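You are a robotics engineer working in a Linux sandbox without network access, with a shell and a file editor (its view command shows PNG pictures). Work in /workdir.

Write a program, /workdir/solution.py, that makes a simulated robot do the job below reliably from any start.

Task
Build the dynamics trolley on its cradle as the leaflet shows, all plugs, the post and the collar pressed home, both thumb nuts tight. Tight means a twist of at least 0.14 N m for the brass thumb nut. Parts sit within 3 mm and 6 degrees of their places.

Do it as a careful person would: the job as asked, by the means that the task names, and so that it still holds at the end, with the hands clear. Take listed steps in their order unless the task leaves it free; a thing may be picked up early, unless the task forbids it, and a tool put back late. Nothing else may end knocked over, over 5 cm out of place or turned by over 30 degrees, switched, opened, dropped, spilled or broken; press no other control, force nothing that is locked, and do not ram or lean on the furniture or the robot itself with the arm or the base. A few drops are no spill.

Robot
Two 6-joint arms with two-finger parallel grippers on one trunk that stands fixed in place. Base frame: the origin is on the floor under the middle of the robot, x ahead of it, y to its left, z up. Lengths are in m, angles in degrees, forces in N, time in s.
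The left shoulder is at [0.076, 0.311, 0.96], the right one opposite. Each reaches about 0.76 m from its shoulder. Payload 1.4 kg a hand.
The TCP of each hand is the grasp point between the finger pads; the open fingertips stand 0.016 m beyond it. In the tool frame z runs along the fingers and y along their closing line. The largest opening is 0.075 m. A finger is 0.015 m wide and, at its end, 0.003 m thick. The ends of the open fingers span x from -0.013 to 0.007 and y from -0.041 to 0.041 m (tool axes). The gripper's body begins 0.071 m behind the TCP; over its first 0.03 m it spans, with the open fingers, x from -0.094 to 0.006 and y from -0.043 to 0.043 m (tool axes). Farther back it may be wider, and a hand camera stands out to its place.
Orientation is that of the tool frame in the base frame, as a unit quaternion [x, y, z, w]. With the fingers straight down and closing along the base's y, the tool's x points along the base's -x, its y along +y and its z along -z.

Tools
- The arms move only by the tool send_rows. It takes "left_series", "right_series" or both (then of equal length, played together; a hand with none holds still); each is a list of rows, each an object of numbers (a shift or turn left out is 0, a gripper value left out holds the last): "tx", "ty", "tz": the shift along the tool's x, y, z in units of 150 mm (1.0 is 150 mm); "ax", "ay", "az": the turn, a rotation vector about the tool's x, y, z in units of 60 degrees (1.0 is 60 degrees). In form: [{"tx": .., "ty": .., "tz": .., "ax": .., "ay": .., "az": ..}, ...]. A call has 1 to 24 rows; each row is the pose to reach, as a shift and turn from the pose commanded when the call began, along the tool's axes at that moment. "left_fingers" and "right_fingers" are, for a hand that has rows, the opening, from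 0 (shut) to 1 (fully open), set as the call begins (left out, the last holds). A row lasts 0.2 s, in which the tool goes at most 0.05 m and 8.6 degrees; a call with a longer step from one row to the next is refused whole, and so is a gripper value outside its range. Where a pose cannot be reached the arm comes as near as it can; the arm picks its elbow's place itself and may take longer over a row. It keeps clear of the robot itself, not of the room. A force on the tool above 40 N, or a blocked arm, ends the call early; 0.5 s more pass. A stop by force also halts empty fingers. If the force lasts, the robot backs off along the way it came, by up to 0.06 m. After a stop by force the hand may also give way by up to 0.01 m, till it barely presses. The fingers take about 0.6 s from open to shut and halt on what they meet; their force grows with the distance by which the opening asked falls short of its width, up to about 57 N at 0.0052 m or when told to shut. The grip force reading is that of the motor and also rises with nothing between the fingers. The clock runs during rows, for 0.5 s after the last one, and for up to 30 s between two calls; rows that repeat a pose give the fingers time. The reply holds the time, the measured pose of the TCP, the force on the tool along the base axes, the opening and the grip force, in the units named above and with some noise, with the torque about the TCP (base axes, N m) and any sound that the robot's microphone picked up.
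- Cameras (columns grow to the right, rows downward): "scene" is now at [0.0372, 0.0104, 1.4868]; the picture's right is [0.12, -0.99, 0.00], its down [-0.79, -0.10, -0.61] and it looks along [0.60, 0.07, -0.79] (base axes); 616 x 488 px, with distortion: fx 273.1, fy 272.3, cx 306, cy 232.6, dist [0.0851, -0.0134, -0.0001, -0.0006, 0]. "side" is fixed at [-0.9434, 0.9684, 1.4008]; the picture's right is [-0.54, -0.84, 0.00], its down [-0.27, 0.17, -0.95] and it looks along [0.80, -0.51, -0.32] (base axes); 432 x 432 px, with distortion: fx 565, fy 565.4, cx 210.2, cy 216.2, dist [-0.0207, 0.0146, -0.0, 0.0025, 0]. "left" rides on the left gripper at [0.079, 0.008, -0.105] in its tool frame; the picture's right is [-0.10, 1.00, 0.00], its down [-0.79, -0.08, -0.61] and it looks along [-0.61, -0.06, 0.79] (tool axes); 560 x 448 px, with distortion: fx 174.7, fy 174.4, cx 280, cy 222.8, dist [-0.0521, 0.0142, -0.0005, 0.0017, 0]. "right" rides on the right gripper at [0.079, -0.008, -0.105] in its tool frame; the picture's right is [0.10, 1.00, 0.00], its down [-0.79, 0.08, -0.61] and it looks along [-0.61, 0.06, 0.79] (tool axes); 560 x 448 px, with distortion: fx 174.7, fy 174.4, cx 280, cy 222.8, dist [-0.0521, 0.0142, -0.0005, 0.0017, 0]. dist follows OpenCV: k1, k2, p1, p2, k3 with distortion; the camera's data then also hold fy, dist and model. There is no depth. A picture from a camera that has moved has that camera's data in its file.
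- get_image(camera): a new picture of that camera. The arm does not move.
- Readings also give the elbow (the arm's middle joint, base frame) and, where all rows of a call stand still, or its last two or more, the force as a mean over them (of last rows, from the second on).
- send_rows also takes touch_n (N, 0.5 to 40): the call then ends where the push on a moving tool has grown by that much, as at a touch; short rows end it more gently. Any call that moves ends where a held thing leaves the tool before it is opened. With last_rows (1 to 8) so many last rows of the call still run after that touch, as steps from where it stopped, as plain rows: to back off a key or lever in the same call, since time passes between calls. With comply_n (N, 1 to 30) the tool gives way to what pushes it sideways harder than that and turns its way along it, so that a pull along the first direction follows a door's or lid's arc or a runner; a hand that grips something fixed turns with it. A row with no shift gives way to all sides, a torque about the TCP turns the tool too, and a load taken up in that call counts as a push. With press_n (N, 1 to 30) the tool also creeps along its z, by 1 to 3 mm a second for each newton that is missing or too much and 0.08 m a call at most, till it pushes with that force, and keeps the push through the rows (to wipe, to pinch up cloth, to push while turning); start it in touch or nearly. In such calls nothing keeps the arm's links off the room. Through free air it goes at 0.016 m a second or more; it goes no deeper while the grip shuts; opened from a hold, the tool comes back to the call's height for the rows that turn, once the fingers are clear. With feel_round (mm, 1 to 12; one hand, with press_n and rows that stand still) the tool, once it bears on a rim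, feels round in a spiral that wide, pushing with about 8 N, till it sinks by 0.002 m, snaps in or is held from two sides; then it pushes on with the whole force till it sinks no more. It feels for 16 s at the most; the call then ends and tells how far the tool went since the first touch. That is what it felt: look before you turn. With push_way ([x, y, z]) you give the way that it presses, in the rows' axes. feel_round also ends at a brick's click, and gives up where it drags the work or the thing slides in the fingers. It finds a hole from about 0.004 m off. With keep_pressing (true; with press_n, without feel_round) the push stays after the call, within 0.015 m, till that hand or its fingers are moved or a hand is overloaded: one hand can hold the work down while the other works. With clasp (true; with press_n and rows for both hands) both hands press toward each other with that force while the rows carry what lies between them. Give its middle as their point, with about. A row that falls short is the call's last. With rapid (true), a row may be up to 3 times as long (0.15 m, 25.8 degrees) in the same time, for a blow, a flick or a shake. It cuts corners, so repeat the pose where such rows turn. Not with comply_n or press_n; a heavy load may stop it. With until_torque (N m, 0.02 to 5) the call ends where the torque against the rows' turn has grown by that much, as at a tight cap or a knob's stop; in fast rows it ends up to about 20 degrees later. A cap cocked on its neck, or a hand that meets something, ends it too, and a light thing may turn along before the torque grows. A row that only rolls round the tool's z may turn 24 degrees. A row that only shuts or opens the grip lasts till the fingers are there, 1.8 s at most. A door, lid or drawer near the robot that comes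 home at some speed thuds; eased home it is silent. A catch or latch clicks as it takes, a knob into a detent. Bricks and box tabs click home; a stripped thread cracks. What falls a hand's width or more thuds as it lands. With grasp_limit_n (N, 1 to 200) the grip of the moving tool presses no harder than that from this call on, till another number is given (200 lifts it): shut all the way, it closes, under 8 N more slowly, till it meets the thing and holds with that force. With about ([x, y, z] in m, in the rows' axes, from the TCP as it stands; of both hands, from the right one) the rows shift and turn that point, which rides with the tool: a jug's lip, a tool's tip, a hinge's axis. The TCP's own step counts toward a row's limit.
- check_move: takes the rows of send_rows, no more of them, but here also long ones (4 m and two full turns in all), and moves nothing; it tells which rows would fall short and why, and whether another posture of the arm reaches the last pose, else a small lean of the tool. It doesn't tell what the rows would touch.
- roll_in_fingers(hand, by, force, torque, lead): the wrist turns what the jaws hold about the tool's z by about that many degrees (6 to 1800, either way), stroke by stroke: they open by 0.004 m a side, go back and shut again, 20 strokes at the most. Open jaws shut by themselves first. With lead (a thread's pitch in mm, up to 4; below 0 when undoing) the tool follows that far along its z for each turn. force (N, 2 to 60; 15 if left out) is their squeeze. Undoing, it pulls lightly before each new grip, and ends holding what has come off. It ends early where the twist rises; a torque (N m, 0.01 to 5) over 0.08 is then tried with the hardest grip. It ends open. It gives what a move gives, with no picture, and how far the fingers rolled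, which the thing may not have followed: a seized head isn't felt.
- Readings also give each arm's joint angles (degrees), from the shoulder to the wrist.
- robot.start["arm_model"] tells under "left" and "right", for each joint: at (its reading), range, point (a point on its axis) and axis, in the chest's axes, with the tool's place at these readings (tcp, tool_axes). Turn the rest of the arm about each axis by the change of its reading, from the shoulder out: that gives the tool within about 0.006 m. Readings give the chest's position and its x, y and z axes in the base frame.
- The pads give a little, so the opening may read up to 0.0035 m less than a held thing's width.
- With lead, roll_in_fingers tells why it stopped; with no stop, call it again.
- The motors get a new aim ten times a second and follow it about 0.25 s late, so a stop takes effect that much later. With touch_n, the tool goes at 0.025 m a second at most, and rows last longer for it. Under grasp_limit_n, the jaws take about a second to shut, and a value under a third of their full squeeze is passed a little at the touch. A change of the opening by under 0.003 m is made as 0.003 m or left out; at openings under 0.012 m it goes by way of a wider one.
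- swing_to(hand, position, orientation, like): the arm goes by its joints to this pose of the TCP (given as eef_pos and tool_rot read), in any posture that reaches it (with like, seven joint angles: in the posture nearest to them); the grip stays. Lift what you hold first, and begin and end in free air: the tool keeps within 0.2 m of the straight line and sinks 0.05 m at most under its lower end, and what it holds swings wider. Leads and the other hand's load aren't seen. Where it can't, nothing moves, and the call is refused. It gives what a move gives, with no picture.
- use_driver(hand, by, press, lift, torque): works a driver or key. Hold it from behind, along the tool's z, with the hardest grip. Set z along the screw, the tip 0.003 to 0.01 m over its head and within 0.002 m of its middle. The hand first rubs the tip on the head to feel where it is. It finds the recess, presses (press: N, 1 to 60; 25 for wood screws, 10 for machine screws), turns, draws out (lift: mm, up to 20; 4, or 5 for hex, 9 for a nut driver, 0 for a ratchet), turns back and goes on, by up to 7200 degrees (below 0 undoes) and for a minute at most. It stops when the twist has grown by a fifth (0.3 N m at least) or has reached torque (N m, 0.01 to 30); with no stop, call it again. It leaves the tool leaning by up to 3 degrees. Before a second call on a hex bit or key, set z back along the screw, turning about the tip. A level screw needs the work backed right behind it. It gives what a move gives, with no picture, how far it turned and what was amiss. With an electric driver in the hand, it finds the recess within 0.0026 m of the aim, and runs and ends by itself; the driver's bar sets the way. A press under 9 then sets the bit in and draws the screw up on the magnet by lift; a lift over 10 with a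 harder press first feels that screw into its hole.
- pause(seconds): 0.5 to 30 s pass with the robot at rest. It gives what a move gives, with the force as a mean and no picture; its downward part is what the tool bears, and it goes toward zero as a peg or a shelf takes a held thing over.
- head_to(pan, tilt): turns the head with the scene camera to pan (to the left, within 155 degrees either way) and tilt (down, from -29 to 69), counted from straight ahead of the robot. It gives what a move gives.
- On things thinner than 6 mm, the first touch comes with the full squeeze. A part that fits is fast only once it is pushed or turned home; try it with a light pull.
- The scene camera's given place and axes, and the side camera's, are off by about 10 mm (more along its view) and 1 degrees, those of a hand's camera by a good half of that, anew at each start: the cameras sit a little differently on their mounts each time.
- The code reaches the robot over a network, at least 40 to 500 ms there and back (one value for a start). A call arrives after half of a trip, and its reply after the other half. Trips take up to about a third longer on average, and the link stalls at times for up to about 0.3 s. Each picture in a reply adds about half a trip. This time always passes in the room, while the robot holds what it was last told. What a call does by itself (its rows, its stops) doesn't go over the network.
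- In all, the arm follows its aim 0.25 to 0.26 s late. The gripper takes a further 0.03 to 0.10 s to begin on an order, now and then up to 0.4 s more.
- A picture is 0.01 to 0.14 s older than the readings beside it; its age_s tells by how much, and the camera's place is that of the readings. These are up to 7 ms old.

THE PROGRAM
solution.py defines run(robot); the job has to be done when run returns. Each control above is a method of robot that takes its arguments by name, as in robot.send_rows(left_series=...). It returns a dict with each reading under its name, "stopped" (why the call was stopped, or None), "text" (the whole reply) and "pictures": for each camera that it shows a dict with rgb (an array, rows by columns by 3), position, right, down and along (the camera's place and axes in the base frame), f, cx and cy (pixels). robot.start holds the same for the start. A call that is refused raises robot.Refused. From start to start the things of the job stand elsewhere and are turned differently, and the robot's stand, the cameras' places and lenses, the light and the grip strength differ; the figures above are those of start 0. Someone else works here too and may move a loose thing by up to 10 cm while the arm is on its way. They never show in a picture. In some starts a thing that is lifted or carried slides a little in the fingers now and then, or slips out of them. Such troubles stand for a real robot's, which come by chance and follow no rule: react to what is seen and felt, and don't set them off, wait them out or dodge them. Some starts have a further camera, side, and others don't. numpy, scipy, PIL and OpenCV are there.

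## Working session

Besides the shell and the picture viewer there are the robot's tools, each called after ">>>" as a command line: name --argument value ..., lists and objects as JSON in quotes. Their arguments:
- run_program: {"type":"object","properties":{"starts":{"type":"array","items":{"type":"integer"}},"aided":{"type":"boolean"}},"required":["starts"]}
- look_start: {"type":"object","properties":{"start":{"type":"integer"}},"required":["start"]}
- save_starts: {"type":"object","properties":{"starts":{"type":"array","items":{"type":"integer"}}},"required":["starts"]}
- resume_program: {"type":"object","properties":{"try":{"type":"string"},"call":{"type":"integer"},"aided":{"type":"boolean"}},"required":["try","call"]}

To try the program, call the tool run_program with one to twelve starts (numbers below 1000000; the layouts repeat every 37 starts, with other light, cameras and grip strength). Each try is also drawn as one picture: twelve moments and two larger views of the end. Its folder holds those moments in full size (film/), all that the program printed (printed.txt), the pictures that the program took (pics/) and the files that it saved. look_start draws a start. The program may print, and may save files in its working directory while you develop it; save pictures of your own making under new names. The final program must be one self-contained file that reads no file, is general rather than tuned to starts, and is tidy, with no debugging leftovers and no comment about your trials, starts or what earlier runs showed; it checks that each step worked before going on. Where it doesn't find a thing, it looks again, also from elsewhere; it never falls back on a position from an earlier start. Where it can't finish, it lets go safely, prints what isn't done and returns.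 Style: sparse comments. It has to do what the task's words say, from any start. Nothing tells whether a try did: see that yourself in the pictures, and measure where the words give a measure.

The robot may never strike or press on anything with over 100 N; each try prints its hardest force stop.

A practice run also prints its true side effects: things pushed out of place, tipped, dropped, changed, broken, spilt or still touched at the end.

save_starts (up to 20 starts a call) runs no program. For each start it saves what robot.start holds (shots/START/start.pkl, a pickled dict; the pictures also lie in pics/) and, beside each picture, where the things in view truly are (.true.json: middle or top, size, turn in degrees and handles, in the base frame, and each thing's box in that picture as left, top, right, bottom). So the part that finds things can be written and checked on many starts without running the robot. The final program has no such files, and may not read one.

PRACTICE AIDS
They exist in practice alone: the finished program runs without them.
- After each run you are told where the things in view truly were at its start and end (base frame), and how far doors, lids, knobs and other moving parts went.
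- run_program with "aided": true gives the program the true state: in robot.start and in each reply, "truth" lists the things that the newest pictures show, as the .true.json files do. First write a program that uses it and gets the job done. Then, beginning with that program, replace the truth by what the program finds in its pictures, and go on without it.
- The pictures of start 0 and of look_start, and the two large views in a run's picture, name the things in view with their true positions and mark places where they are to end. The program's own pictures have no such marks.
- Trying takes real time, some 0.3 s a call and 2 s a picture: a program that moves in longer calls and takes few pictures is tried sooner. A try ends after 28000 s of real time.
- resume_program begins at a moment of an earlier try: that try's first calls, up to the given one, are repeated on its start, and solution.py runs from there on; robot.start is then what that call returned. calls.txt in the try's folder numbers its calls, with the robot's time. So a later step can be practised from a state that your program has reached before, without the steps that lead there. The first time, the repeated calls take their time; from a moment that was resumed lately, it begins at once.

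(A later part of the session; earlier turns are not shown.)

View /workdir/tmp/a.png

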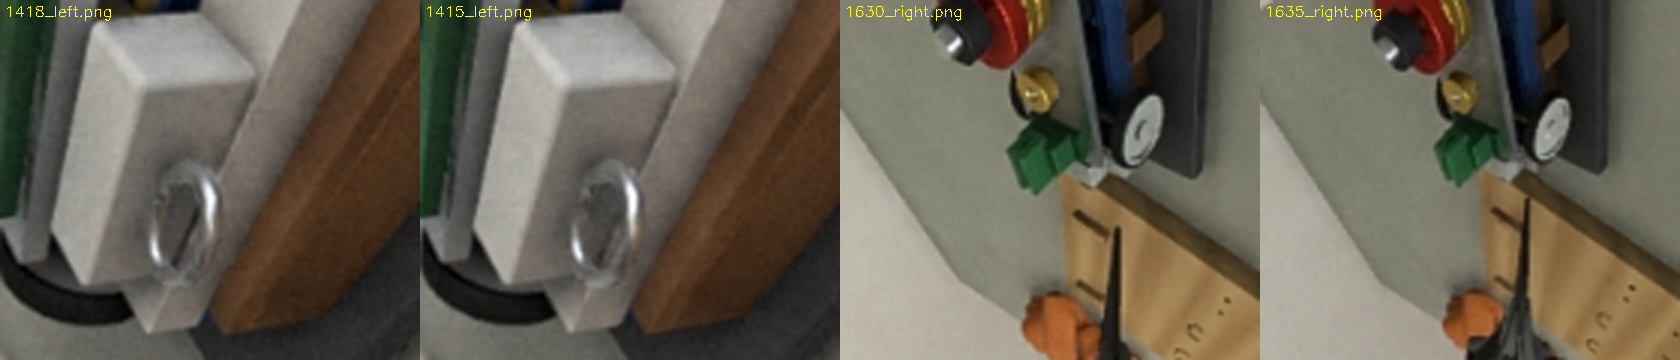

